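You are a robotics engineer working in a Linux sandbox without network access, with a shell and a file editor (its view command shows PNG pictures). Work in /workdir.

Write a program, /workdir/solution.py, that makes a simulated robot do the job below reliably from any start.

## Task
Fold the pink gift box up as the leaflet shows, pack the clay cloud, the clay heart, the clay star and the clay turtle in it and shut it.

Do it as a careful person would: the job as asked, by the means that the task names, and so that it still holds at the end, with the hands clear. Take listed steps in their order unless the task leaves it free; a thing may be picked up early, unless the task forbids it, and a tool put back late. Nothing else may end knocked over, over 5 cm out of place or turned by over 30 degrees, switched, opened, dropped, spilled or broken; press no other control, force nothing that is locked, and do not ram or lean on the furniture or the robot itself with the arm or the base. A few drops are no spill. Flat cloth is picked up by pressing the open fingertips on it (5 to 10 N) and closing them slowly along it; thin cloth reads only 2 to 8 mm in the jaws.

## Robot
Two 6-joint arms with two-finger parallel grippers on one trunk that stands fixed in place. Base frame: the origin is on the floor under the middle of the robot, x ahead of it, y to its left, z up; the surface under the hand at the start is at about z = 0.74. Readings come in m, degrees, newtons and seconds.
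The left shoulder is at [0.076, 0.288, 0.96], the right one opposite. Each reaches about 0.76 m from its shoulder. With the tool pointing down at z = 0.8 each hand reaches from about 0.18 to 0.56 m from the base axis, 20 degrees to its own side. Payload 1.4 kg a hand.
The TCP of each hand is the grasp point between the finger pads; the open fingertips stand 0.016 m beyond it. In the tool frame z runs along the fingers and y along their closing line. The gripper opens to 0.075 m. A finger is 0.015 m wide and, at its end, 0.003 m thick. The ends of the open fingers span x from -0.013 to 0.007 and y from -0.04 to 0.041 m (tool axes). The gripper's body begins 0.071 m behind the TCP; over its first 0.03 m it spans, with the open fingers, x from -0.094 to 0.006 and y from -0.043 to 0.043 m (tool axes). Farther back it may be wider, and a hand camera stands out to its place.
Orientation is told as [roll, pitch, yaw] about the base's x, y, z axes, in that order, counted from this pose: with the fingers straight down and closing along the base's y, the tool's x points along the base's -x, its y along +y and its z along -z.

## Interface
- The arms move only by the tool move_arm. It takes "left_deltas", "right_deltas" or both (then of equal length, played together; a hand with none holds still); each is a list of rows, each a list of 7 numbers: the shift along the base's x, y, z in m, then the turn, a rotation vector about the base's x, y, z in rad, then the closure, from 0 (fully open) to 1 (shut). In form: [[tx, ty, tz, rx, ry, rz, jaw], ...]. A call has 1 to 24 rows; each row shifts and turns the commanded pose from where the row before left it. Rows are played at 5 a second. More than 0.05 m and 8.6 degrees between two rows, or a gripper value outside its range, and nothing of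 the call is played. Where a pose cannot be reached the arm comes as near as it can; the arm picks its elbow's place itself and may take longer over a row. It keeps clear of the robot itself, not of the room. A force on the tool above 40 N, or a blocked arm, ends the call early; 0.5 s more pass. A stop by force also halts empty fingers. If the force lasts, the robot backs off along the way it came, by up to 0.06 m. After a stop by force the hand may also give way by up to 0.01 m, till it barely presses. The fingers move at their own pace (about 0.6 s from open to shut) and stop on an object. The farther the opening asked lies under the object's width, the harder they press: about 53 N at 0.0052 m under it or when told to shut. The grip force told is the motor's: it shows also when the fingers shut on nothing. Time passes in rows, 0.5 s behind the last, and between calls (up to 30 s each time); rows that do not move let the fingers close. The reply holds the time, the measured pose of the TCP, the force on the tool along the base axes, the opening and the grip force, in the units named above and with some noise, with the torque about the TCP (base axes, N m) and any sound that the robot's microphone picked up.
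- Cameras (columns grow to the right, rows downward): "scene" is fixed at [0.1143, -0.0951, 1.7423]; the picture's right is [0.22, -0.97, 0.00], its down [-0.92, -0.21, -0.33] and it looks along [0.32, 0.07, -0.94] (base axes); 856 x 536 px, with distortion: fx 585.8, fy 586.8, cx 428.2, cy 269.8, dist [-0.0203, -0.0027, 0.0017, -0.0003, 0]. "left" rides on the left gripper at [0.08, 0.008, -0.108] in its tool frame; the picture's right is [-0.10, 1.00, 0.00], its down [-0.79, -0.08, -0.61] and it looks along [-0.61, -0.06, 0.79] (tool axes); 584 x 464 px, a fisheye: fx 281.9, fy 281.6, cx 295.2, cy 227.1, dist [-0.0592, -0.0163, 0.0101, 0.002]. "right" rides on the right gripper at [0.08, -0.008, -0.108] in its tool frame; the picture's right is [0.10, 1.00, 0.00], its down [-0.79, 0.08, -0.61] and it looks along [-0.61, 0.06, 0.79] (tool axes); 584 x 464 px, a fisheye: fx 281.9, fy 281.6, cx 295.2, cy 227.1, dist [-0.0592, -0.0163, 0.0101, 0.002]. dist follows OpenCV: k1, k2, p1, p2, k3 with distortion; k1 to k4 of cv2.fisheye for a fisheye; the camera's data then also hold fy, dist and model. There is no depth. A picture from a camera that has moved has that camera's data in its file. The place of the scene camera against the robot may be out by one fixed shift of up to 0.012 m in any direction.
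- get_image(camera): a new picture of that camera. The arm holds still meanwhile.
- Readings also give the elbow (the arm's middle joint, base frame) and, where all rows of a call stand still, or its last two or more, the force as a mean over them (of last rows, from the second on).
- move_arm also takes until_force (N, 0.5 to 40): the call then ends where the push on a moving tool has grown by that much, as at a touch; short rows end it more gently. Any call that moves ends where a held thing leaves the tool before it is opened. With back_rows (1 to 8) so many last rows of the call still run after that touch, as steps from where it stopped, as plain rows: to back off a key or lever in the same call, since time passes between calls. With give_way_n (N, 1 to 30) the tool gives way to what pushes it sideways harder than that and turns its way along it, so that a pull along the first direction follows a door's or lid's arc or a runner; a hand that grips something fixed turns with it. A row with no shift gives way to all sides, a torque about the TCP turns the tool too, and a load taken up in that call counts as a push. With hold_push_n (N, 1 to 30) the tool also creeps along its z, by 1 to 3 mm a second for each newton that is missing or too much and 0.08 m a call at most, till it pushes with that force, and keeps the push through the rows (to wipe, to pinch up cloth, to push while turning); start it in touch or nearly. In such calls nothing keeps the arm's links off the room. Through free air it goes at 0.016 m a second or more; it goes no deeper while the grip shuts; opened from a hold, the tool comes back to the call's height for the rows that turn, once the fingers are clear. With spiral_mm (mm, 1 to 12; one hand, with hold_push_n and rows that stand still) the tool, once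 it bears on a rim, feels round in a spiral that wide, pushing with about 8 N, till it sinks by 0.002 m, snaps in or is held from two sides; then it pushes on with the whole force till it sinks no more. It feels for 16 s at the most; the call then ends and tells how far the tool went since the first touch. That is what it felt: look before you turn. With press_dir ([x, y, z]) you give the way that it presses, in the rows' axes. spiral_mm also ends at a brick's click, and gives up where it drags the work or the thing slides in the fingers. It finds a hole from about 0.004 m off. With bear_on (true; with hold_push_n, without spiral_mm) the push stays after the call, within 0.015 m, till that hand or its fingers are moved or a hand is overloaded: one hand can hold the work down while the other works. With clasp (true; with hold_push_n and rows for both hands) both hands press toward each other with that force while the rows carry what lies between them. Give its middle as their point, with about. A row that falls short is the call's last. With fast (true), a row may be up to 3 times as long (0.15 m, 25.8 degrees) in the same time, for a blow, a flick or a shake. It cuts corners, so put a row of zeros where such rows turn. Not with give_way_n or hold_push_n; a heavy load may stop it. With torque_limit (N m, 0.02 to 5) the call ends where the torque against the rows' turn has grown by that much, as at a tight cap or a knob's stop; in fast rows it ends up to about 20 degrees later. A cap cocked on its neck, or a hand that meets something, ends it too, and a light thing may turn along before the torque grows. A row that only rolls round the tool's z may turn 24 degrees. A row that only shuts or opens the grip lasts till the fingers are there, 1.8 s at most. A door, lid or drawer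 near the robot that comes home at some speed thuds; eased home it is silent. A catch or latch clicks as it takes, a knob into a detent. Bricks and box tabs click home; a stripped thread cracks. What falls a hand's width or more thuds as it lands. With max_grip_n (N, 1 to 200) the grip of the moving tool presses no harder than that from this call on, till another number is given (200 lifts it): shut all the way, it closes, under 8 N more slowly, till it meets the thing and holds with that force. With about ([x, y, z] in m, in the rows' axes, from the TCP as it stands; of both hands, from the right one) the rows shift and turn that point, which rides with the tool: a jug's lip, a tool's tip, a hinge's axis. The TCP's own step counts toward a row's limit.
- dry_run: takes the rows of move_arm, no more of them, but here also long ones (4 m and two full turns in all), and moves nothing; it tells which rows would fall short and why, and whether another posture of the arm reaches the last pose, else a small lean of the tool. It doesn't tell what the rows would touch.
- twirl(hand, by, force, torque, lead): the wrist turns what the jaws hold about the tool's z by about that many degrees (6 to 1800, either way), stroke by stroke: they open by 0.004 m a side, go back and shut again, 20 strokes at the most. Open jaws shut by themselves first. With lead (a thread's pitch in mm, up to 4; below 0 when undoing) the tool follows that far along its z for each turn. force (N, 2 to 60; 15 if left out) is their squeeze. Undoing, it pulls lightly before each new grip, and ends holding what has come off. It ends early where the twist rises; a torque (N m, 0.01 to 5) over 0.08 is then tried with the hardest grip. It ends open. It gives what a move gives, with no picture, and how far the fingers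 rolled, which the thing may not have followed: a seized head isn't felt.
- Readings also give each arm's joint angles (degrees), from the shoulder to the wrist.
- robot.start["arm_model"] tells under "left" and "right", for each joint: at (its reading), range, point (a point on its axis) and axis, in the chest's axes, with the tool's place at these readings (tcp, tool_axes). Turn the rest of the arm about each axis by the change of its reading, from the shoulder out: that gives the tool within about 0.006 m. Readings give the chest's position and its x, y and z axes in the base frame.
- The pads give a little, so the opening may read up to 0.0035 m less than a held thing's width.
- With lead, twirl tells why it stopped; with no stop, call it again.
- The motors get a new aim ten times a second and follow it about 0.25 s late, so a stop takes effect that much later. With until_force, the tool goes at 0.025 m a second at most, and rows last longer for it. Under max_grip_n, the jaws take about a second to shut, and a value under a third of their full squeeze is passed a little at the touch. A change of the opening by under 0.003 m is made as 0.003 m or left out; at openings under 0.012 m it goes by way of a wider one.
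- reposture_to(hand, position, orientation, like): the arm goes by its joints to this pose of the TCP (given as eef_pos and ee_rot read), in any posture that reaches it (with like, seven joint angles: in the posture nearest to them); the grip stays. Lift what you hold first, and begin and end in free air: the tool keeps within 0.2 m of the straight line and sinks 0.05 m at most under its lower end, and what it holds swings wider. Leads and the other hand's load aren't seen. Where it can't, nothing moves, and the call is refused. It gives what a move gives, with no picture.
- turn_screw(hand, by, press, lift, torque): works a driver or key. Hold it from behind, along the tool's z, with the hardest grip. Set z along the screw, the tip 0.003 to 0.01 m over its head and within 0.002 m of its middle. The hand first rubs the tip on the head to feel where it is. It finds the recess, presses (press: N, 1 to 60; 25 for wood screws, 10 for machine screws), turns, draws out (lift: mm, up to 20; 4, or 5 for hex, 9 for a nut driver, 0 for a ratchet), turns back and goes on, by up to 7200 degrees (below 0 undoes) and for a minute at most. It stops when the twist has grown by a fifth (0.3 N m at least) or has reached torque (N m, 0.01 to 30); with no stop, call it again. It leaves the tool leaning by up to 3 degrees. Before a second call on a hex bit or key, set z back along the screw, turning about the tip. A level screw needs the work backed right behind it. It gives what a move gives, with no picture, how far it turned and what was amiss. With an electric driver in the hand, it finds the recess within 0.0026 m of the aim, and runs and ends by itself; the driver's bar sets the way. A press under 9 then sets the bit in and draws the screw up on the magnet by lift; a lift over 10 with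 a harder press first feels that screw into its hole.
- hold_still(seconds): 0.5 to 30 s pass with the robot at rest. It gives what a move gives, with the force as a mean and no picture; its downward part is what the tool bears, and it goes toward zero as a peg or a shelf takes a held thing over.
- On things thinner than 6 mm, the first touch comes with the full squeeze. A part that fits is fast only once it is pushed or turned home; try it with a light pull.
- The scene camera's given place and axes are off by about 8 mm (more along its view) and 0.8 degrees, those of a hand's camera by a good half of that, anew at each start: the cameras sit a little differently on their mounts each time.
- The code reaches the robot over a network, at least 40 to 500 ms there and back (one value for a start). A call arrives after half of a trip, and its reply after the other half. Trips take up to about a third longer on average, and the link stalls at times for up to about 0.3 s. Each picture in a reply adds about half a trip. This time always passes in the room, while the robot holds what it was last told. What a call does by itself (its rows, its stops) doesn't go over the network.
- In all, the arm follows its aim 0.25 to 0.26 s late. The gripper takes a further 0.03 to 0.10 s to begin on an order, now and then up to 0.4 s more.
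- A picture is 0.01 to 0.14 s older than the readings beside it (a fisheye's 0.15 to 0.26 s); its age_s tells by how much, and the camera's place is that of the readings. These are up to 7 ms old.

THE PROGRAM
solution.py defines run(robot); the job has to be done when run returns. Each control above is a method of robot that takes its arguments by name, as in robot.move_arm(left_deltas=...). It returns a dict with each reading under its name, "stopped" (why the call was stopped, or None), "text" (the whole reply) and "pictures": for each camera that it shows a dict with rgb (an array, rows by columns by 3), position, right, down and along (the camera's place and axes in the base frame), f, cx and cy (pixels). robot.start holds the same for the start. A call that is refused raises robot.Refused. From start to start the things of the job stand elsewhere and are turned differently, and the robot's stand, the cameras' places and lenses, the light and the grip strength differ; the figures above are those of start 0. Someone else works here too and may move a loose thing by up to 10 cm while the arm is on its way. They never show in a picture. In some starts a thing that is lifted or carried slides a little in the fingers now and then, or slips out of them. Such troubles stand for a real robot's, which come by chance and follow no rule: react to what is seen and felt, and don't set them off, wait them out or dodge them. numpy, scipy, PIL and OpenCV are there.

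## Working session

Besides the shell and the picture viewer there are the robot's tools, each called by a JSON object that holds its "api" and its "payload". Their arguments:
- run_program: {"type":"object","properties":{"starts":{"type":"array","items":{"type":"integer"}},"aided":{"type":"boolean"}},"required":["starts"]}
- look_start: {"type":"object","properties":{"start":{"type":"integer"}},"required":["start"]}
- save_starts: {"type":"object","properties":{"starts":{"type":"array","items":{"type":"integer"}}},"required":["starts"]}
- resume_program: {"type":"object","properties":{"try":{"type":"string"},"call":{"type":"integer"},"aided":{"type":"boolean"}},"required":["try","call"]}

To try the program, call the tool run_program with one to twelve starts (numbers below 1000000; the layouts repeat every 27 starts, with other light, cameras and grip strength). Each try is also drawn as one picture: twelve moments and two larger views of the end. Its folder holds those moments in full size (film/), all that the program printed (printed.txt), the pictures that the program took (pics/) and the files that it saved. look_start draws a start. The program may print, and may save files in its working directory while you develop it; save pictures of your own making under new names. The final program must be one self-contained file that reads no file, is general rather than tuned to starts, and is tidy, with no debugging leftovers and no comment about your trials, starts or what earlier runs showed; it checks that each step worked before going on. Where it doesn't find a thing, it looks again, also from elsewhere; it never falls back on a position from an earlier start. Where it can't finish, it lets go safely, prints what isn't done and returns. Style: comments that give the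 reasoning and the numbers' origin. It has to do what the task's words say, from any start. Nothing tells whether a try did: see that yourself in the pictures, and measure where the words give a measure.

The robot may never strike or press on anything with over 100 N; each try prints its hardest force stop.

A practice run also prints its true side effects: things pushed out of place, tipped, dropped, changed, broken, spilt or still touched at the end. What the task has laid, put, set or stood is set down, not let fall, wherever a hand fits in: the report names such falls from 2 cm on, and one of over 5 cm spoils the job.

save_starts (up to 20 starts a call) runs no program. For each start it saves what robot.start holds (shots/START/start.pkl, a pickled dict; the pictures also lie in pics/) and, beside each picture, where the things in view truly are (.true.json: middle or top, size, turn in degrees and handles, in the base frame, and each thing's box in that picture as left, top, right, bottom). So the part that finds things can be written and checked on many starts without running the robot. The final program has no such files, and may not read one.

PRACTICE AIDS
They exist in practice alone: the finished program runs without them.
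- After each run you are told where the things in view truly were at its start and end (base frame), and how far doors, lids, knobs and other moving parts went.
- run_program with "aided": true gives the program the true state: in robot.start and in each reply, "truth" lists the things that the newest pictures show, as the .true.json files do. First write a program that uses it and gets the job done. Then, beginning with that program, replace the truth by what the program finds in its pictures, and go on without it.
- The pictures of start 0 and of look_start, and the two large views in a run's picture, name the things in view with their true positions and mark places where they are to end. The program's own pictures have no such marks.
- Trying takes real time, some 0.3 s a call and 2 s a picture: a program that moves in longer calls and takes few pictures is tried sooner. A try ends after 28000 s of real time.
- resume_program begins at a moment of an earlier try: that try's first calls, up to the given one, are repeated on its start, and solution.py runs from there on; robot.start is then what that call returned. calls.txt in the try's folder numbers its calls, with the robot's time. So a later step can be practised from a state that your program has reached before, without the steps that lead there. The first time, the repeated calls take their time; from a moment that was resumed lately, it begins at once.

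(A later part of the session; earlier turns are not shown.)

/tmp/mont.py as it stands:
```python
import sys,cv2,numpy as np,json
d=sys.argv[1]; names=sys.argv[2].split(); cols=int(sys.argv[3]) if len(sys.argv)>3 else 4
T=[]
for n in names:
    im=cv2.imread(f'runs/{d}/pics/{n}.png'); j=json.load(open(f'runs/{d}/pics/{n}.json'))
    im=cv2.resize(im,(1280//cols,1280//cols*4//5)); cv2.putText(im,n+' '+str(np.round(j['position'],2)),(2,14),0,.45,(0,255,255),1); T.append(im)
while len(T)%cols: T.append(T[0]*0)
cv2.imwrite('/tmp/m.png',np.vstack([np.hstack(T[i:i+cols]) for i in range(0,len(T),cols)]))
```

```bash
cd /workdir; sed -n 1,40p src/d_sight.py; sed -n 215,420p src/d_sight.py
```

```text
# ---------------------------------------------------------------------------
# Seeing. One Kalman filter holds the card's place and creases together with
# the errors of the arms' readings and of the cameras' places. It is fed with
# the edges of the pink card, which each picture is searched for near where
# the filter expects them.
# ---------------------------------------------------------------------------
PLACE, CREASES = slice(0, 3), slice(3, 17)
TILT = slice(59, 62)  # a hand that holds the light card may lift and tip it a little
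# For each hand: lasting errors of the joints, errors of this posture only, and the camera's mount.
ERRORS = {"left": slice(17, 35), "right": slice(35, 53), "scene": slice(53, 59)}
POSTURE = np.radians([0.12, 0.15, 0.15, 0.35, 0.35, 0.35])
HAND_SPREAD = [*np.radians([1.8, 1.2, 1.2, 3.3, 3, 3]), *POSTURE, *[0.0013] * 3, *[0.006] * 3]
SPREAD = np.array([0.015, 0.015, 0.07, *[0.004] * 14, *HAND_SPREAD * 2, *[0.008] * 3, *[0.014] * 3, *[1e-4] * 3])
FIGURES = ("cloud", "heart", "star", "turtle")
FIGURE_HEIGHT = 0.018
TABLE_HUE = np.array([0.1, 0, -0.1])  # log of its colours over green; the cameras' casts add up to 0.08
EDGE_ON = 0.1  # sine of the angle under which a panel is too thin to show its colour
# Where creases may have come to rest when their step went wrong; those that are worked together are tried together.
RESTS = {("front", "rim", "inner"): [(0, 0, 0), (22, 0, 0), (45, 0, 0), (45, 30, 20), (55, 60, 55), (90, 85, 95)],
         ("back", "lid"): [(0, 0), (18, 0), (35, 0), (50, 0), (20, 45), (45, 25), (45, 50), (70, 70), (88, 90)]}
RESTS |= {(name,): [-8, 15, 40, 65, 88] for name in FOLDS if name not in sum(RESTS, ())}
TRAY = [name for name in FOLDS if name.endswith(("side", "front ear", "front", "rim", "inner"))]  # square once locked


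def lineage(name):
    return [name] + lineage(PANELS[name].parent) if name else []


CARRIED_BY = np.array([[fold in lineage(name) for fold in FOLDS] for name in NAMES])


def sample(image, pixels, outside):
    return cv2.remap(image.astype("float32"), pixels.astype("float32"), None, cv2.INTER_LINEAR, borderValue=outside)


def balanced(rgb):
    """Takes a camera's colour cast out: most of what is light and nearly grey is the table, whose hue is known."""
    light = rgb[::4, ::4].reshape(-1, 3) + 4
    def locked(self):
        """Whether the inner wall's tabs have gone into the floor."""
        return "click" in self.heard

    @staticmethod
    def card_of(state, flat=False):
        height, *tilt = state[TILT] * (not flat)
        frame = pose(turn([*tilt, 0]) @ about(UP, np.degrees(state[2])), [*state[:2], TABLE + height])
        return Card(frame, dict(zip(FOLDS, np.degrees(state[CREASES]))))

    def camera(self, picture, state=None):
        """The camera's true pose, and how it moves with each of its errors."""
        errors = (self.state if state is None else state)[picture.errors]
        if picture.arm:
            chain = picture.arm.chain
            tool, points, axes = chain.forward(picture.joints + errors[:6] + errors[6:12])
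            moves = [twists(axes, np.array([chain.foot, *points, points[3]]))] * 2
            # The fingertips are seen, so the camera's mount can only be turned about them.
            pivot, mount = tool @ shift(TIP), shift(-TIP) @ picture.arm.mount
        else:
            pivot, mount, moves = picture.frame, np.eye(4), []
        axes = pivot[:3, :3].T
        moves += [np.hstack([0 * axes, axes]), twists(axes, pivot[:3, 3])]
        return pivot @ pose(turn(errors[-3:]), errors[-6:-3]) @ mount, np.vstack(moves)

    def fit(self, picture, mean, covariance):
        """Iterated Kalman update; the search for edges narrows from round to round."""
        state, prior = mean.copy(), np.linalg.inv(covariance)
        for number in range(10):
            card, (camera, moves) = self.card_of(state), self.camera(picture, state)
            edges = Edges(card, camera, picture)
            if len(edges.panels) < 5:
                return Fit(0, 0, mean, covariance)
            hinges = np.array([card.axes(name) for name in FOLDS])
            slopes = np.zeros((len(edges.panels), len(state)))
            shifts, turns = edges.levers[:, 3:], edges.levers @ twists(np.eye(3), card.frame[:3, 3]).T
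            slopes[:, PLACE] = np.column_stack([shifts[:, :2], turns[:, 2]])
            slopes[:, TILT] = np.column_stack([shifts[:, 2], turns[:, :2]])
            slopes[:, CREASES] = edges.levers @ twists(-hinges[:, :3, 1], hinges[:, :3, 3]).T * CARRIED_BY[edges.panels]
            slopes[:, picture.errors] = -edges.levers @ moves.T
            widths = np.clip(np.sqrt(dot(slopes @ covariance, slopes)).clip(max=22) * 1.3 * 0.68 ** number, 1.6, None)
            misses = edges.find(widths)
            found, misses, step = np.isfinite(misses), np.nan_to_num(misses), 0 * state
            # Neighbouring points share their errors, so each counts as three times as unsure as it is.
            noise = 9 * (0.6 ** 2 + (0.0006 * edges.scale) ** 2) + widths ** 2
            for _ in range(4):
                weights = found / noise / (1 + ((misses - slopes @ step) / widths) ** 2) ** 2
                information = prior + slopes.T * weights @ slopes
                step = np.linalg.solve(information, slopes.T @ (weights * misses) + prior @ (mean - state))
            state = state + step
        return Fit(*Edges(self.card_of(state), self.camera(picture, state)[0], picture).verdict(),
                   state, np.linalg.inv(information))

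    def fit_all(self, pictures, state, covariance):
        """One picture after the other; nothing is learnt from those that do not fit."""
        fits = []
        for picture in pictures:
            if picture.arm:
                state, covariance = self.reset(picture.errors.start + np.arange(6, 12), 0, POSTURE, state, covariance)
            fits.append(self.fit(picture, state, covariance))
            if fits[-1].fair:
                state, covariance = fits[-1][2:]
        return Fit(sum(fit.right for fit in fits), sum(fit.wrong for fit in fits), state, covariance)

    def reset(self, index, value, spread, state=None, covariance=None):
        """The filter's state with some of its parts known anew."""
        state = (self.state if state is None else state).copy()
        covariance = (self.covariance if covariance is None else covariance).copy()
        index = np.arange(len(state))[index]
        covariance[index], covariance[:, index] = 0, 0
        state[index], covariance[index, index] = value, np.square(spread)
        return state, covariance

    def seeds(self, pictures, around, far, turned):
        """The few places within this distance and turn that put most of the card on pink."""
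        shape = Card(np.eye(4), self.card.angles if self.card else None)
        points = np.vstack([apply(shape.frames[name], 0.8 * panel.rim[::2] + 0.2 * panel.rim.mean(0))
                            for name, panel in PANELS.items()])
        steps = np.linspace(-far, far, 25)
        places = around + np.array(list(itertools.product(steps, steps, np.arange(-turned, turned + 1, 6))))
        scores, ground = np.zeros(len(places)), np.zeros((200, 200), "uint8")
        for name, panel in PANELS.items():
            corners = apply(shape.frames[name], panel.rim)[:, :2] / 0.004 + 100
            cv2.fillConvexPoly(ground, cv2.convexHull(corners.astype("int32")), 1)
        for picture in pictures:
            worth = cv2.GaussianBlur(np.where(picture.pink, 1.0, -1.5 * ~picture.unknown), (0, 0), 4)
            pink = self.on_table(picture, np.argwhere(picture.pink)[::1 + picture.pink.sum() // 100, ::-1])[0]
            for part in np.array_split(np.arange(len(places)), 1 + len(places) // 3000):
                frames = place_at(*places[part].T)
                hits = sample(worth, picture.project(apply(inverse(self.camera(picture)[0]) @ frames, points)), 0)
                if self.card and turned > 90 and len(pink):
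                    # A card that is partly hidden fits on pink in many ways, but only one leaves no pink over.
                    scores[part] += sample(ground, apply(inverse(frames), pink)[..., :2] / 0.004 + 100, 0).mean(1)
                    hits = np.minimum(hits, 0.1)
                scores[part] += hits.mean(1)
        found = []
        for _ in range(3):
            found.append(places[scores.argmax()])
            scores[norm((places - found[-1]) / [0.03, 0.03, 15]) < 1] = -np.inf
        return [place * [1, 1, np.pi / 180] for place in found]

    def study(self, pictures, far=0.12, turned=30):
        """Fits the card to pictures; tells whether it is there as believed, or within this distance and turn."""
        state, covariance = self.reset(TILT, 0, [0.005, 0.05, 0.05] if self.holder else 1e-4)
        best = self.fit_creases(pictures, state, covariance)
        if not best.good:
            looser = np.zeros(len(state))
            looser[PLACE], looser[CREASES] = [0.008, 0.008, 0.05], np.radians(4 + 4 * (np.abs(state[CREASES]) > 0.1))
            looser[[CREASES.start + FOLDS.index(name) for name in TRAY if self.locked]] = 0
            looser[TILT] = np.array([0.008, 0.1, 0.1]) * bool(self.holder)
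            back = np.radians(7) * np.eye(len(state))[CREASES.start + FOLDS.index("back")]
            for sign in (0, 1, -1) if self.card.angles["back"] > 12 else [0]:
                fit = self.fit_creases(pictures, state + sign * back, covariance + np.diag(looser ** 2))
                best = fit if fit.score > best.score + 10 else best
        if not best.good:
            for seed in self.seeds(pictures, flat_place(self.card.frame), far, turned):
                fit = self.fit_creases(pictures, *self.reset(PLACE, seed, [0.012, 0.012, 0.07], state, covariance))
                if fit.fair and fit.right > (45 if fit.good else 250) and fit.score > best.score + 25:
                    best = fit
        if best.fair:
            self.adopt(best)
        return best.fair

    def adopt(self, fit):
        self.state, self.covariance = fit[2:]
        self.card = self.card_of(self.state, flat=True)
        for arm in self.arms:
            arm.offsets = self.state[ERRORS[arm.name]][:12].reshape(2, 6).sum(0)

    def fit_creases(self, pictures, *prior):
        """Creases that are all but unknown are tried at each of their likely rests."""
        best = self.fit_all(pictures, *prior)
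        for names, rests in RESTS.items():
            index = [CREASES.start + FOLDS.index(name) for name in names]
            if prior[1][index, index].max() > np.radians(20) ** 2:
                fits = [self.fit_all(pictures, *self.reset(index, np.radians(rest), 0.2, *prior)) for rest in rests]
                scores = [fit.score for fit in fits]
                if np.ptp(scores) > 12 and max(scores) > best.score + 10:
                    best = fits[np.argmax(scores)]
                    prior = self.reset(index, best.state[index], 0.15, *prior)
        return best

    def believe(self, card, spread=0.003, loose=(), doubt=7):
        """After a deed the card should be like this, give or take this far, and some degrees in changed creases."""
        self.state[PLACE] = flat_place(card.frame) * [1, 1, np.pi / 180]
        self.covariance[PLACE, PLACE] += np.diag([1, 1, 60]) * spread ** 2
        for index, name in enumerate(FOLDS, CREASES.start):
            if self.locked and name in TRAY:
                play = 2 if name in ("rim", "inner") else 0.5
                self.state, self.covariance = self.reset([index], np.pi / 2, np.radians(play))
            elif name in loose or abs(card.angles[name] - self.card.angles[name]) > 0.5:
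                self.state, self.covariance = self.reset([index], np.radians(card.angles[name]), np.radians(doubt))
            elif max(card.angles.values()) > 10:
                # The lid's own weight and the least touch shift where the back wall rests.
                self.covariance[index, index] += np.radians(2.5 if name == "back" else 0.7) ** 2
        self.card = self.card_of(self.state, flat=True)

    def picture(self, arm, picture=None):
        name = arm.name if arm else "scene"
        if picture is None:
            if arm:
                self.wait(0.5)  # a hand's picture is a quarter of a second old
            picture = self.robot.get_image(camera=name)["pictures"][name]
        return Picture(picture, arm, np.vstack([other.balls() for other in self.arms if other is not arm]))

    def look(self, arm, strict=True):
        """Looks with a hand's camera, or with the scene's; gives the names of the figures seen."""
        picture = self.picture(arm)
        self.believe(self.card, 0.001)
        found, seen = self.study([picture]), self.spot_figures(picture)
        if strict and not found:
            raise Trouble("the card does not look as it should")
        return seen

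    def mount_camera(self, arm, pictures):
        """Shifts the camera's mount till the open fingertips are where the pictures show them."""
        tips = TIP + np.array([[0.006, side * (arm.opening / 2 + 0.0025), 0] for side in (1, -1)])
        expected = pictures[0].project(apply(inverse(arm.mount), tips))
        pixels = np.median([picture.fingertips(expected) for picture in pictures], 0)
        rays = pictures[0].rays(pixels) @ arm.mount[:3, :3].T
        across = np.eye(3) - rays[:, :, None] * rays[:, None]
        place = np.linalg.solve(across.sum(0), np.einsum("kij,kj->i", across, tips))
        if norm(place - arm.mount[:3, 3]) < 0.025:
            arm.mount = pose(arm.mount[:3, :3], place)

    def find_blank(self, pictures):
        """Searches the table for the flat blank, and learns the arms' errors from its known cut."""
        fits, seeds = [], []
        for x, y, heading in self.seeds(pictures[:3], np.array([0.4, 0, 0]), 0.24, 177):
            # Turned end for end about a point 0.07 m toward the lid, the blank covers nearly the same ground.
            seeds += [(x, y, heading), (x + 0.14 * np.cos(heading), y + 0.14 * np.sin(heading), heading + np.pi)]
        for seed in seeds:
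            seed = *seed[:2], (seed[2] + np.pi) % (2 * np.pi) - np.pi
            fits.append(self.fit_all(pictures, self.reset(PLACE, seed, 0, 0 * SPREAD)[0], np.diag(SPREAD ** 2)))
            if fits[-1].wrong < 0.08 * fits[-1].right:
                break
        best = max(fits, key=lambda fit: fit.score)
        if not best.good or best.score < 300:
            raise Trouble("the flat blank is not to be seen")
        self.adopt(best)

    def on_table(self, picture, pixels):
        """Where these pixels lie at half a figure's height, how far away, and their rays."""
        camera = self.camera(picture)[0]
        rays = picture.rays(pixels) @ camera[:3, :3].T
        far = (TABLE + FIGURE_HEIGHT / 2 + 0.001 - camera[2, 3]) / np.minimum(rays[:, 2], -1e-3)
```

```bash
cd /workdir; sed -n 215,441p src/g_job.py; cat src/b_card.py | sed -n 1,149p
```

```text
            self.figures[name].place[:2], self.figures[name].spread = apply(arm.tool, TIP)[:2], 0.05
        self.move({arm: [Aim(raised(down, 0.025)), Aim(over(down))]})
        self.look(arm, strict=False)

    def touch_down(self, arm, tool):
        """The figures are domes, and are held only at their very foot; so the fingertips stay pressed on the table."""
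        self.loosely(arm, [Aim(raised(tool, 0.008)), Aim(tool), Aim(tool, -4 * UP)], step=0.004, rest=1)

    @staticmethod
    def check_figure(arm, name):
        if not 0.012 < arm.opening < 0.06:
            raise Trouble(f"the {name} is not in the {arm.name} hand")

    def way_room(self, places):
        """By how much figures here would be out of the card's way; a blank that lies askew is also turned straight."""
        x, y, heading = flat_place(self.card.frame)
        swept = np.vstack([self.card.at(place_at(x, y, turn)).rims() for turn in np.linspace(heading, 0, 10)])
        return np.minimum(remoteness(places) - self.aside, cdist(places[:, :2], swept[:, :2]).min(1) - Figure.radius)

    def put_aside(self, name):
        """The card needs the whole middle of the table. A hand takes the figure as far from that as it can."""
        def targets():
            spots = np.array(list(itertools.product(np.arange(0.24, 0.55, 0.025), np.arange(
                self.left_end, self.right_end, -0.025), [TABLE + FIGURE_HEIGHT / 2])))
            others = cdist(spots, self.figure_balls(name)[:, :3]).min(1, initial=1)
            card = np.array([self.card.clearance(np.array([[*spot, 0]])) for spot in spots])
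            # Short of that, any place will do from which the left hand can take it on; also the box's floor.
            on_floor = (np.abs(apply(inverse(self.card.frame), spots)[:, :2]) < 0.05).all(1)
            there = self.way_room(spots) > 0.02
            onward = (spots[:, 1] > self.figures[name].place[1] + 0.03) & (spots[:, 0] < 0.5)
            free = (others > 0.062) & ((card > 0.04) | on_floor) & (self.from_room(spots) > 0.055) & (there | onward)
            if not free.any():
                self.left_lying.add(name)
                raise Trouble(f"no free place for the {name}")
            far = 4 * np.maximum(0, norm((spots - self.left.chain.foot)[:, :2]) - 0.42)
            costs = np.where(there, 3 * (remoteness(spots).max() - remoteness(spots)), 0.75 + far) + 0.7 * spots[:, 0]
            return spots[free], costs[free]

        targets()
        self.carry(name, targets)

    def pack(self, name):
        shape = self.shape()
        corners = np.array([(x, y, FIGURE_HEIGHT / 2) for x in (-0.028, 0.03) for y in (-0.031, 0.031)])
        arm = self.arms[int(self.figures[name].place[1] < 0)]
        if name not in self.packed() and (arm is not self.packer or self.fickle):
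            tips = np.array([[0, -0.03, 0.01], [0, 0.03, 0.01], [0, 0, 0.09]])
            ways = [Way(arm, upright(tips, yaw, lean), [shape] * 3, 0.045, ["floor"])
                    for yaw in range(0, 360, 30) for lean in (0, 12)]
            # The lid leans back far, and a hand has to get at the figures beside it.
            self.bring(self.choose(ways, slides=self.any_slides(), berth=0.08))
            self.packer = arm
        self.let_go()

        def targets():
            around = np.array(list(itertools.product((-0.007, 0, 0.007), (-0.007, 0, 0.007), [0])))
            spots = apply(self.card.frame, np.vstack(corners[:, None] + around))
            others = cdist(spots, self.figure_balls(name)[:, :3]).min(1, initial=1)
            # The corners far from the hand are filled first, and well out, so that room is left for the rest.
            costs = 2 * (spots - self.card.frame[:3, 3]) @ unit(self.figures[name].place - self.card.frame[:3, 3]) \
                - 12 * norm((spots - self.card.frame[:3, 3])[:, :2]) + 40 * np.maximum(0, 0.055 - others)
            return spots[others > 0.04], costs[others > 0.04]

        self.carry(name, targets)


SETBACKS = Trouble, ValueError, LookupError  # a fit or a plan that has nothing to go on raises one of the latter two


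class Job(Packer):
    def __init__(self, robot):
        super().__init__(robot)
        self.tries, self.failures = collections.Counter(), collections.Counter()  # by the name of the step

    def views(self, arm):
        """Poses from which a hand sees the table from several sides, and then whatever stands at its back."""
        s = arm.side
        return [upright([0.4, 0.12 * s, 0.93], 0, 20), upright([0.38, 0.13 * s, 0.85], -65 * s, 20),
                upright([0.4, 0.08 * s, 0.86], 0, 35, 90 * s), upright([0.4, 0.05 * s, 0.86], -20 * s, 0),
                upright([0.42, 0.08 * s, 0.98], 12 * s, 52), upright([0.42, 0.3 * s, 0.98], -8 * s, 52)]

    def survey(self):
        """Finds blank, figures and leaflet. The blank's known cut also shows how the arms' readings err."""
        self.park(*self.arms)
        pictures = [self.picture(None)]
        for arm in self.arms:
            for tool in self.views(arm):
                self.travel(arm, tool, OPEN)
                pictures.append(self.picture(arm))
            self.park(arm)
            self.mount_camera(arm, [picture for picture in pictures if picture.arm is arm])
        self.find_blank(pictures[:2] + pictures[7:] + pictures[2:7])
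        for picture in pictures:
            self.spot_figures(picture)
        self.bounds(self.find_leaflet(pictures), pictures)

    def search(self):
        """Looks for missing figures from other places each time, since card, leaflet or arm may have hidden them."""
        for arm in self.arms:
            self.park(self.other(arm))
            for x, y in itertools.product((0.31, 0.44), (0.04, 0.24)):
                tip = np.array([x, arm.side * y, 0.95]) + self.chance.uniform(-0.04, 0.04, 3)
                with contextlib.suppress(Trouble):
                    if self.missing:
                        self.travel(arm, upright(tip, self.chance.uniform(-60, 60), self.chance.uniform(0, 25)), OPEN)
                        self.look(arm, strict=False)

    def bounds(self, printed, pictures):
        """Room and table go at least as far to the left as the things on it, and the leaflet's print."""
        figures, rims = self.figure_balls()[:, 1], self.card.rims()[:, 1]
        left = max(*figures + 0.06, *printed[:, 1], *rims + 0.03)
        # A figure is kept 0.06 m off that end, or half as far where the table is narrow.
        self.left_end = min(0.41, left - np.interp(left, [0.22, 0.3], [0.03, 0.06]))
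        self.room[1] = max(self.room[1], left)
        self.right_end = min(*figures - 0.005, *rims - 0.025)
        self.table = self.find_edge(pictures, self.right_end), left
        # The card reaches 0.33 m from its floor's middle; a narrow table has no place so far from it.
        self.aside = min(0.38, left + 0.03)
        if self.leaflet is not None and self.leaflet[0][0, 1] < -0.7:
            self.room[0] = min(-0.45, self.right_end - 0.04)  # the leaflet has its back to a wall

    def withdraw(self):
        """Takes the load off both hands, lowers the card or a figure to what is under it, and lets everything go."""
        holder, self.holder = self.holder, None
        for arm in sorted(self.arms, key=lambda arm: bool(holder) and arm is holder.arm):
            with contextlib.suppress(Trouble):
                self.move({arm: Aim(arm.tool, opening=arm.wanted_opening)})
                if holder and arm is holder.arm:
                    self.move({arm: Aim(self.card.frames[holder.wall] @ holder.grip)})
                elif arm.wanted_opening == 0 and arm.opening > 0.016:
                    self.move({arm: Aim(shift((TABLE - apply(arm.tool, TIP)[2]) * UP) @ arm.tool)}, until_force=8)
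            with contextlib.suppress(Trouble):
                if arm.wanted_opening < arm.opening - 0.001 or apply(arm.tool, TIP)[2] < TABLE + 0.07 \
                        or self.card and self.card.clearance(arm.balls()) < 0.012:
                    self.open_and_leave(arm)
                arm.rebase()

    def in_turn(self, step, way):
        """The figures in their order along y; one that is far out or hard to get may need the others gone first."""
        def rank(name):
            place = self.figures[name].place
            far = min(norm((place - arm.chain.foot)[:2]) for arm in self.arms) > 0.6
            return self.failures[step.format(name)] // 2, far, way * place[1]

        return sorted(self.figures, key=rank)

    def next_step(self):
        """What the card and the figures call for next, in the leaflet's order: its name, the deed, and its creases."""
        if self.card is None:
            return "finding the things", self.survey, []
        angles = self.card.angles
        if self.missing:
            return "finding the " + " and the ".join(sorted(self.missing)), self.search, []
        if max(angles.values()) < 10:
            for name in self.in_turn("putting the {} aside", -1):
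                if self.way_room(self.figures[name].place[None]) < 0 and name not in self.left_lying:
                    return f"putting the {name} aside", lambda: self.put_aside(name), []
        if not self.locked:
            low, high = sorted(SIDES, key=angles.get)
            if angles[high] < 45 and angles[low] < SCOOPED:
                return "raising the first side", self.first_side, SIDES
            for name in (high, low):
                # A side that leans out lifts its ears into the rim's way; but after some tries it has to do.
                fussy = self.tries[f"raising the {name}"] < 4 and (
                    angles["front"] < 20 or self.failures["rolling the front over"] > 2)
                if angles[name] < (79 if fussy else 68):
                    return f"raising the {name}", lambda: self.side(name), SIDES
        flat_back = angles["back"] < 20 and max(angles[name] for name in WINGS) < 45
        ears = [name for name in FOLDS if name.endswith("ear") and angles[name] < (83 if "back" in name else 66)]
        if ears and flat_back:
            return f"folding {len(ears)} ears", lambda: self.ears(ears), [*ears, *SIDES]
        if not self.locked:
            if angles["front"] < 20:
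                return "raising the front", self.raise_front, ["front"]
            return "rolling the front over", self.front, ["front", "rim", "inner"]
        if not self.taken:
            if flat_back:
                return "raising the back", self.back, ["back", *BACK_EARS]
            for name in WINGS:
                if angles[name] < (86 if angles["flap"] < 45 else 75):
                    return f"bending the {name}", lambda: self.wing(name), [name, "back", "lid"]
            if angles["flap"] < 60:
                return "bending the flap", self.flap, ["flap", "back", "lid"]
            for name in self.in_turn("packing the {}", 1):
                if not self.in_box(self.figures[name].place) or name not in self.set_down:
                    return f"packing the {name}", lambda: self.pack(name), []
            self.taken = set(FIGURES)
        if angles["back"] + angles["lid"] < INSIDE - 3:
            return "shutting the lid", self.shut, ["back", "lid", "flap"]
        if angles["back"] + angles["lid"] < 177:
            return "pressing the lid home", self.press_lid, ["back", "lid"]
        return None

    def work(self):
        """Does the job; gives the step that could not be done, if any."""
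        tries, failures = self.tries, self.failures
        while step := self.next_step():
            name, deed, creases = step
            patience = 7 if creases else 14  # card wears with each go, a figure does not
            if failures[name] >= patience or tries[name] >= patience + 3:
                return name
            self.fickle = 0.12 * min(failures[name], 4)
            tries[name] += 1
            try:
                deed()
            except Again:
                continue
            except SETBACKS as trouble:
                failures[name] += 1
                print(f"Trouble in {name}: {trouble}")
                self.withdraw()
                if self.card:
                    self.believe(self.card, 0.02, creases, 30)
                    with contextlib.suppress(*SETBACKS):
                        self.look_round()
        return None


def run(robot):
    job = Job(robot)
    try:
        undone = job.work()
    finally:
        job.withdraw()
        with contextlib.suppress(Trouble):
            job.park(*job.arms)
    print(f"Not done: {undone}, and what follows it." if undone else "The box is folded, packed and shut.")


# ---------------------------------------------------------------------------
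# The card. Its own axes: origin on the table under the middle of the box's
# floor, x toward the lid, y to the left, z up. The cut is given in mm, as
# measured on rectified pictures of the flat blank.
# ---------------------------------------------------------------------------
TABLE = 0.74
CARD = 0.0028  # thickness


def mirrored(half):
    return half + [(x, -y) for x, y in half[::-1]]


def cut():
    """Each panel: parent, the middle of its crease, the way it lies from there, outline."""
    panels = {
        "floor": (None, (0, 0), (1, 0), mirrored([(81.5, 76.5), (-81.5, 76.5)])),
        "front": ("floor", (-81.5, 0), (-1, 0), mirrored([(-81.5, 77.7), (-132.5, 77.7)])),
        "rim": ("front", (-132.5, 0), (-1, 0), mirrored([(-132.5, 73.5), (-139.5, 73.5)])),
        "inner": ("rim", (-139.5, 0), (-1, 0), mirrored(
            [(-139.5, 73.5), (-187.8, 70.5), (-187.8, 59), (-190.6, 57.5), (-190.6, 25.5), (-187.8, 24)])),
        "back": ("floor", (81.5, 0), (1, 0), mirrored([(132.5, 77.7), (81.5, 77.7)])),
        "lid": ("back", (132.5, 0), (1, 0), mirrored([(286, 73), (132.5, 73)])),
        "flap": ("lid", (286, 0), (1, 0), mirrored([(329.5, 56), (286, 67)])),
    }
    for name, s in (("left", 1), ("right", -1)):
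        def side(outline):
            return [(x, s * y) for x, y in outline][::s]
        panels[name + " side"] = ("floor", (0, s * 76.5), (0, s), side(
            [(79, 76.5), (79, 127.8), (-79, 127.8), (-79, 76.5)]))
        panels[name + " front ear"] = (name + " side", (-78, s * 102.5), (-1, 0), side(
            [(-79, 79), (-79, 126), (-118, 126), (-137.5, 116), (-137.5, 79)]))
        panels[name + " back ear"] = (name + " side", (78, s * 102.5), (1, 0), side(
            [(136.5, 80), (136.5, 116), (117, 126), (79, 126), (79, 80)]))
        panels[name + " wing"] = ("lid", (209, s * 71.8), (0, s), side(
            [(278.8, 73), (263.7, 115.2), (187, 115), (172, 109), (158, 100), (145, 88), (139, 73)]))
    return panels


class Panel:
    def __init__(self, parent, crease, outward, outline):
        self.parent = parent
        self.crease = np.array([crease[0] / 1000, crease[1] / 1000, CARD / 2])
        self.outward = np.array([*outward, 0.0])
        self.axis = np.cross(self.outward, UP)  # a positive angle folds the panel up
        # Crease axes: x outward, y along the crease, z to the box's inside.
        self.axes = pose(np.column_stack([self.outward, -self.axis, UP]), self.crease)
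        self.outline = np.array(outline) / 1000  # anticlockwise
        # The convex hull as eight half planes (normal, offset); some come twice.
        hull = cv2.convexHull(self.outline.astype("float32"))[:, 0].astype(float)
        normals = unit((np.roll(hull, -1, 0) - hull)[:, ::-1] * [1, -1])
        self.bounds = np.resize(np.column_stack([normals, dot(normals, hull)]), (8, 3))
        rim = np.vstack([np.linspace(a, b, 1 + int(norm(b - a) / 0.03), endpoint=False)
                         for a, b in zip(hull, np.roll(hull, -1, 0))])
        self.rim = np.column_stack([rim, np.zeros(len(rim))])

    def holds(self, points):
        """Which of these points of the flat blank lie on this panel."""
        x, y = points[..., 0, None], points[..., 1, None]
        (ax, ay), (bx, by) = self.outline.T, np.roll(self.outline, -1, 0).T
        crossed = ((ay > y) != (by > y)) & (x < ax + (y - ay) * (bx - ax) / (by - ay + 1e-12))
        return crossed.sum(-1) % 2 == 1


PANELS = {name: Panel(*data) for name, data in cut().items()}
NAMES = list(PANELS)
FOLDS = NAMES[1:]
BOUNDS = np.array([panel.bounds.T for panel in PANELS.values()])


def outlines():
    """Points along the cut edges and creases: panel number, place, outward normal, and whether it is a cut edge."""
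    found = []
    for number, panel in enumerate(PANELS.values()):
        for a, b in zip(panel.outline, np.roll(panel.outline, -1, 0)):
            count, normal = round(norm(b - a) / 0.007), unit([b[1] - a[1], a[0] - b[0]])
            for point in np.linspace(a, b, 2 * count + 1)[1::2]:
                is_cut = not any(other.holds(point + 0.0008 * normal) for other in PANELS.values())
                if is_cut or panel.parent and PANELS[panel.parent].holds(point + 0.0008 * normal):
                    found.append((number, [*point, 0], [*normal, 0], is_cut))
    return map(np.array, zip(*found))


EDGE_PANEL, EDGE_POINT, EDGE_NORMAL, EDGE_CUT = outlines()


def place_at(x, y, heading):
    return pose(about(UP, heading), np.stack(np.broadcast_arrays(x, y, TABLE), -1))


def flat_place(frame):
    return np.array([*frame[:2, 3], np.degrees(np.arctan2(frame[1, 0], frame[0, 0]))])


def kept(deepest):
    """The angle at which a crease rests after it was held for some seconds at this angle.

    Measured: it is elastic for 13 degrees, and springs back by half a degree more for each degree it keeps.
    """
    return max(0.0, (deepest - 13) / 1.52)


class Card:
    """The floor's pose and every crease's angle in degrees."""

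    def __init__(self, frame, angles=None):
        self.frame = frame
        self.angles = dict.fromkeys(FOLDS, 0.0) | (angles or {})
        self.frames = {"floor": frame}  # for each panel, from the flat blank to where it now is
        for name in FOLDS:
            panel = PANELS[name]
            self.frames[name] = self.frames[panel.parent] @ hinge(panel.crease, panel.axis, self.angles[name])
        self.onto = np.array(list(self.frames.values()))
        self.into = inverse(self.onto)

    def bent(self, angles):
        return Card(self.frame, self.angles | angles)

    def at(self, frame):
        return Card(frame, self.angles)

    def toward(self, other, share):
        return Card(between(self.frame, other.frame, share),
                    {name: angle + share * (other.angles[name] - angle) for name, angle in self.angles.items()})

    def axes(self, name):
        """The crease axes of a panel as they have turned with it."""
        return self.frames[name] @ PANELS[name].axes

    def rims(self):
        return np.vstack([apply(self.frames[name], panel.rim) for name, panel in PANELS.items()])

    def clearance(self, balls, ignore=()):
        """How far these balls (x, y, z, radius) are from the card."""
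        heeded = [name not in ignore for name in NAMES]
        local = apply(self.into[heeded], balls[:, :3])
        beside = (local[..., :2] @ BOUNDS[heeded, :2] - BOUNDS[heeded, 2:]).max(-1, initial=0)
        over = np.maximum(np.abs(local[..., 2] - CARD / 2) - CARD / 2, 0)
        return (np.hypot(beside, over) - balls[:, 3]).min(initial=1)

    def ranges(self, eye, points, names=NAMES):
        """For the rays from the eye to these points: at what share of the way they first meet the card."""
        start, ends = apply(self.into, eye)[:, None], apply(self.into, points)
        shares = (CARD / 2 - start[..., 2]) / (ends[..., 2] - start[..., 2] + 1e-12)
        met = start[..., :2] + shares[..., None] * (ends - start)[..., :2]
        inside = (met @ BOUNDS[:, :2] - BOUNDS[:, 2:]).max(-1) < 0.001
        return np.where(inside & (shares > 0), shares, np.inf)[[name in names for name in NAMES]].min(0)
```

```bash
cd /workdir; ls dev; ls runs/082_start224/pics | grep png | tr '\n' ' '; grep -n "def " src/e_work.py; sed -n 1,12p runs/082_start219/calls.txt | cut -c1-220
```

```text
build.sh
c1.pkl
c1.py
c2.py
c3.py
calib.pkl
calib.py
calib2.py
diag.py
dry.py
e1.py
e10.py
e11.py
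e12.py
e13.py
e14.py
e15.py
e2.py
e3.py
e4.py
e5.py
e6.py
e7.py
e8.py
e9.py
ed.py
f.sh
k2.py
kin.py
kin.sh
lg.sh
lib.py
mc.py
mk.sh
old_a_base.py
p1.py
p2.py
q2.py
q3.py
q5.py
q7.py
q8.py
rect.py
replay.py
rl.py
sheet.py
stiff.py
t1.py
t10.py
t11.py
t12.py
t13.py
t14.py
t15.py
t16.py
t17.py
t18.py
t19.py
t2.py
t20.py
t3.py
t4.py
t5.py
t6.py
t7.py
t8.py
t9.py
tj.py
tj.sh
tw.py
twin.py
two.sh
u1.py
u2.py
u3.py
u4.py
u5.py
u6.py
u7.py
u8.py
u9.sh
v1.py
v10.py
v11.py
v2.py
v3.py
v4.py
v5.py
v6.py
v7.py
v8.py
v9.py
x_haul.py
x_lab.py
x_log.py
x_ops.py
x_simple.py
x_star.py
x_truth.py
000_left.png 000_right.png 000_scene.png 003_scene.png 006_left.png 010_left.png 014_left.png 017_left.png 021_left.png 025_left.png 030_right.png 034_right.png 038_right.png 041_right.png 045_right.png 049_right.png 054_left.png 069_left.png 075_right.png 078_right.png 088_right.png 092_right.png 105_right.png 110_left.png 127_left.png 132_right.png 143_right.png 147_right.png 164_right.png 168_left.png 184_left.png 192_left.png 196_right.png 202_scene.png 205_left.png 209_right.png 216_left.png 219_right.png 257_right.png 287_left.png 293_right.png 305_right.png 316_left.png 326_right.png 333_left.png 347_left.png 356_right.png 369_left.png 376_right.png 390_right.png 399_right.png 410_right.png 421_right.png 427_left.png 441_left.png 449_right.png 453_left.png 534_scene.png 537_left.png 541_right.png 546_left.png 557_right.png 561_left.png 624_scene.png 627_left.png 631_right.png 636_left.png 649_right.png 654_left.png 680_scene.png 683_left.png 687_right.png 692_left.png 703_right.png 707_left.png 764_scene.png 767_left.png 771_right.png 776_left.png 786_right.png 790_left.png 818_scene.png 821_left.png 825_right.png 830_left.png 840_right.png 844_left.png 904_scene.png 907_left.png 911_right.png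 916_right.png 921_left.png 950_scene.png 953_left.png 957_right.png 16:def places_around(frame):
26:def flood(free, start):
37:def flooded_path(steps, start, goal):
48:def pinch(name, along, out, slant, flip):
58:def upright(tip, yaw, lean=0.0, toward=None):
65:def parking(arm):
73:    def __init__(self, arm, tools, shapes, opening=0.003, touches=(), cost=0.0, **details):
89:    def __init__(self, robot):
94:    def in_box(self, place):
97:    def packed(self):
100:    def figure_balls(self, *but):
104:    def margin(self, arm, tools):
114:    def card_margin(self, shapes, frames, berth=0.02, passing=False):
131:    def own_margin(self, way):
140:    def margins(self, way, frames):
158:    def joint_margin(self, ways, shapes, frame):
195:    def robot_allows(self, ways, frame):
211:    def holds(self, way):
214:    def taking_margin(self, way, frame):
223:    def roomy_places(self):
230:    def slides(self, grips):
241:    def choose(self, ways, helps=(), slides=(), heading=np.inf, berth=0.02):
256:        def rated(candidates):
284:    def best_of(planner, choices):
293:    def shape(self):
297:    def wall_grips(self, walls, shapes=None):
311:    def any_slides(self):
320:    def travel(self, arm, tool, opening=None, load=(), card=None):
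329:        def clearance(joints):
350:    def park(self, *arms):
355:    def look_round(self):
380:    def on_card(self, aim):
383:    def hover(self, arm, tool, opening):
392:    def clamp(self, arm, aim=None):
399:    def check_grip(arm):
403:    def open_and_leave(self, arm):
409:    def let_go(self):
415:    def take(self, way):
425:    def bring(self, plan):
439:            def toll(slide):
452:    def slide(self, way, frames):
463:    def plan_shove(self, frames):
478:    def shove(self, frames):
501:    def presses(self, spots, shapes, newtons, height=0.005):
510:    def press(self, way):
514:    def lift_off(self, *arms):
1 3.4 s move_arm
2 5.7 s move_arm
3 6.0 s get_image
4 9.0 s move_arm
5 10.4 s hold_still
6 10.7 s get_image
7 13.8 s move_arm
8 15.2 s hold_still
9 15.6 s get_image
10 20.1 s move_arm
11 21.5 s hold_still
12 21.8 s get_image
```

View /workdir/runs/082_start224/film.png

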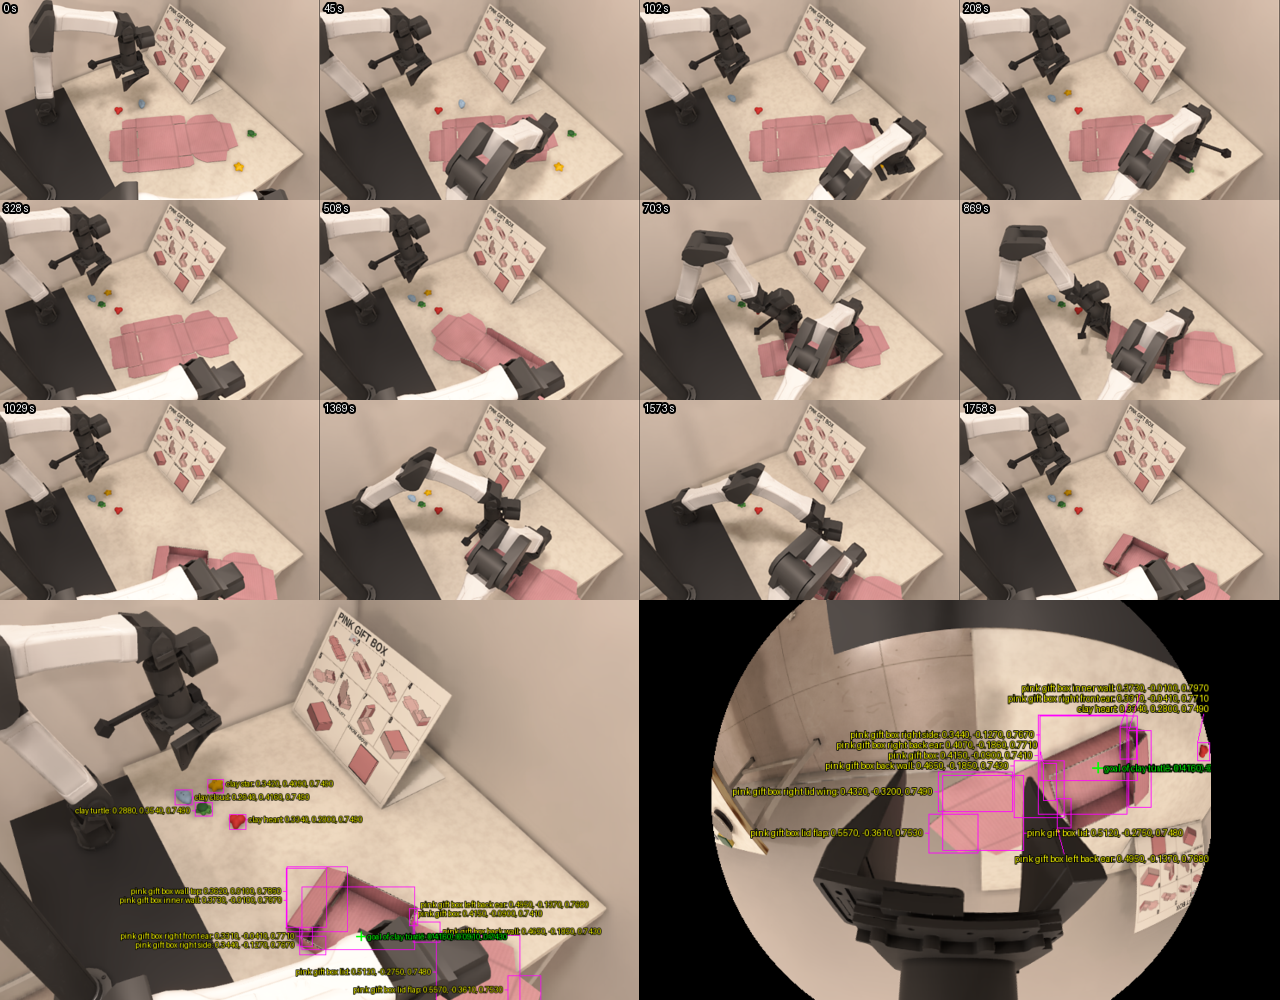

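```bash
cd /workdir; python3 /tmp/mont.py runs/082_start224 "441_left 449_right 453_left 537_left 541_right 557_right 561_left 649_right 654_left" 3; cp /tmp/m.png /tmp/m224.png;  python3 /tmp/mont.py runs/082_start219 "266_right 282_left 328_left 336_right 348_right 367_left 390_left 424_right 430_left" 3; cp /tmp/m.png /tmp/m219.png; cat dev/replay.py | head -60; cat dev/x_log.py | head -80
```

```text
"""replays pictures of a clean run: S=begin(run) does the survey from its pictures; P(S,run,name) loads one"""
exec(open('/workdir/dev/rl.py').read()); import json,os
def raw(r,f):
    p=json.load(open(f'{rundir(r)}/pics/{f}.json')); p['rgb']=cv2.imread(f'{rundir(r)}/pics/{f}.png')[...,::-1].copy(); return p
def P(S,r,f):
    p=raw(r,f); a={'left':S.left,'right':S.right}.get(f.split('_')[1])
    for b in S.arms: b.joints=b.solve(parking(b))[0]-b.offsets; b.opening=OPEN
    if a: a.joints=a.chain.solve(View(p).frame@inverse(a.nominal))[0]
    q=Picture(p,a,np.vstack([b.balls() for b in S.arms if b is not a])); q.entry=dict(n=int(f.split('_')[0])); return q
def begin(r):
    S=Job(types.SimpleNamespace(start=start(r)))
    for a in S.arms: a.nominal=a.mount
    F=sorted(os.path.basename(f)[:-4] for f in glob.glob(rundir(r)+'/pics/*.png'))[3:16]; ps=[P(S,r,f) for f in F]
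    for a in S.arms: S.mount_camera(a,[p for p in ps if p.arm is a])
    S.find_blank(ps[:2]+ps[7:]+ps[2:7]); return S


# ---- development logging ----
import pickle, builtins, os, traceback, time
np.set_printoptions(suppress=True,linewidth=200,precision=3)
GUARD=globals().get('GUARD',True); LOG=globals().get('LOG','log.txt'); STOP=globals().get('STOP',None); RESUME=globals().get('RESUME',None); SAVE=globals().get('SAVE','')
def log(*a): builtins.print(*a,file=open(LOG,'a'))
def print(*a):
    log(*a)
    if LOG=='log.txt': builtins.print(' '.join(map(str,a))[:130])
TRUE_={'front wall':'front','wall top':'rim','inner wall':'inner','back wall':'back','lid flap':'flap','left lid wing':'left wing','right lid wing':'right wing'}
def short(k): return ''.join(w[0] for w in k.split()) if ' ' in k else k
def parse(T):
    out={'angles':{},'figs':{}}
    for t in T or ():
        n=t['name']
        if n=='pink gift box': out['place']=np.array([*t['centre'][:2],(t['yaw']+270)%360-180]); out['tilt']=t['tilt']
        elif n.startswith('clay'): out['figs'][n[5:]]=np.array(t['centre']); out.setdefault('yaws',{})[n[5:]]=(t['yaw'],t.get('tilt'))
        elif 'now' in t: out['angles'][TRUE_.get(n[14:],n[14:])]=t['now']
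    return out
class Counted:
    def __init__(s,robot,n=0): s.r=robot; s.n=n; s.start=robot.start; s.Refused=robot.Refused; s.clock=0; s.truth=None; s.moves=[]; s.job=None
    def __getattr__(s,k):
        def f(**kw):
            s.n+=1; r=getattr(s.r,k)(**kw); s.clock=r.get('clock',s.clock)
            if k=='get_image': s.truth=r.get('truth'); s.pic={a:b for a,b in r['pictures'][kw['camera']].items() if a!='rgb' or SAVE}
            elif k!='dry_run':
                ex={a:b for a,b in r.items() if not a.startswith(('left_','right_','chest','left joints','right joints')) and a not in('text','clock','truth','pictures','stops so far') and not a.startswith(('stopped in','head pan','hardest press')) and b}
                if ex: log('   !!',s.n,str(ex)[:300])
                fr=[f.name for f in traceback.extract_stack()[:-1] if f.name not in('play','move','work','run','<lambda>','f','<module>')][-3:]
                s.moves.append(dict(n=s.n,clock=s.clock,by=fr,r={a:b for a,b in r.items() if a.startswith(('left_','right_'))},card=s.job.card and (s.job.card.frame,s.job.card.angles),aim={a.name:(a.aim.tool,a.force,a.point,a.wanted_opening,a.offsets) for a in s.job.arms}))
            return r
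        return f
LOOKS=[]
_picture=Sight.picture
def picture(s,arm,pic=None):
    p=_picture(s,arm,pic); r=s.robot; p.truth=parse(r.truth)
    p.entry=dict(n=r.n,cam=arm.name if arm else 'scene',pic=r.pic,truth=p.truth,arms={a.name:(a.joints,a.goal,a.offsets,a.mount,a.opening,a.wanted_opening) for a in s.arms}); LOOKS.append(p.entry); return p
Sight.picture=picture
def errors(s,T):
    d=flat_place(s.card.frame)-T.get('place',flat_place(s.card.frame)); d[2]=(d[2]+180)%360-180
    return d,{k:s.card.angles[k]-v for k,v in T['angles'].items()}
_fit=Sight.fit_all; FITS=[]
def fit(s,*a): FITS.append(_fit(s,*a)); return FITS[-1]
Sight.fit_all=fit
_study=Sight.study
def study(s,ps,*a):
    p=ps[0]; p.entry['prior']=(s.state.copy(),s.covariance.copy()); p.entry['held']=bool(s.holder); p.entry['with']=[q.entry['n'] for q in ps]; FITS.clear(); ok=_study(s,ps,*a); T=dict(angles={})
    for q in ps[::-1]: T['angles'].update(q.truth['angles']); T.update({k:v for k,v in q.truth.items() if k!='angles'})
    d,da=errors(s,T); p.entry['post']=s.state.copy(); f=max(FITS,key=lambda f:f.score)
    log('   look',s.robot.n,''.join(q.entry['cam'][0] for q in ps),'BAD' if not ok else 'ok' if f.good else 'fair','%d/%d'%(f.right,f.wrong),*(['x%d'%len(FITS)] if len(FITS)>1 else []),(d*[1e3,1e3,1]).round().astype(int),*(['tilt',T['tilt']] if T.get('tilt',0)>1 else []),' '.join('%s=%.0f%+.0f'%(short(k),T['angles'][k],v) for k,v in da.items() if abs(v)>4.5))
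    return ok
Sight.study=study
_choose=Worker.choose
def choose(s,*a,**k):
    t=time.time(); p=_choose(s,*a,**k); w,h=p.way,p.helper
    log('   plan',getattr(w,'name',''),w.arm.name,flat_place(p.frame).round(2),'score %.2f'%p.score,h and (h.wall,round(h.cost,2)),'%.1fs'%(time.time()-t)); return p
Worker.choose=choose
_allows=Worker.robot_allows
def allows(s,*a):
    ok=_allows(s,*a)
    if not ok: log('   refused by dry run')
    return ok
Worker.robot_allows=allows
def peek(s,arm,tag):
    s.robot.get_image(camera=arm.name if arm else 'scene'); T=parse(s.robot.truth); LOOKS.append(dict(n=s.robot.n,cam=arm.name if arm else 'scene',pic=s.robot.pic,truth=T,arms={a.name:(a.joints,a.goal,a.offsets,a.mount,a.opening,a.wanted_opening) for a in s.arms}))
    d,da=errors(s,T); log('   peek',s.robot.n,tag,(d*[1e3,1e3,1]).round().astype(int),'tilt',T.get('tilt'),' '.join('%s=%.0f'%(short(k),v) for k,v in sorted(T['angles'].items()) if abs(v)>3))
if globals().get('PEEK'):
    def wrap(cls,name,when):
        f=getattr(cls,name)
        def g(s,*a,**k):
            if name=='wait':
                f(s,*a,**k)
                if a[0]>=DWELL: peek(s,s.holder and s.other(s.holder.arm) if 'crease' in [x.name for x in traceback.extract_stack()] else s.holder and s.holder.arm,'dwell')
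                return
            peek(s,a[0],name); return f(s,*a,**k)
        setattr(cls,name,g)
    wrap(Worker,'clamp',0); wrap(Rig,'wait',1)
if globals().get('STEERPEEK'):
    _steer=Rig.steer[ WARN:0@0.013] global loadsave.cpp:275 findDecoder imread_('runs/runs/082_start224/pics/441_left.png'): can't open/read file: check file path/integrity
Traceback (most recent call last):
  File "/tmp/mont.py", line 5, in <module>
    im=cv2.imread(f'runs/{d}/pics/{n}.png'); j=json.load(open(f'runs/{d}/pics/{n}.json'))
                                                         ~~~~^^^^^^^^^^^^^^^^^^^^^^^^^^^
FileNotFoundError: [Errno 2] No such file or directory: 'runs/runs/082_start224/pics/441_left.json'
[ WARN:0@0.011] global loadsave.cpp:275 findDecoder imread_('runs/runs/082_start219/pics/266_right.png'): can't open/read file: check file path/integrity
Traceback (most recent call last):
  File "/tmp/mont.py", line 5, in <module>
    im=cv2.imread(f'runs/{d}/pics/{n}.png'); j=json.load(open(f'runs/{d}/pics/{n}.json'))
                                                         ~~~~^^^^^^^^^^^^^^^^^^^^^^^^^^^
FileNotFoundError: [Errno 2] No such file or directory: 'runs/runs/082_start219/pics/266_right.json'
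```

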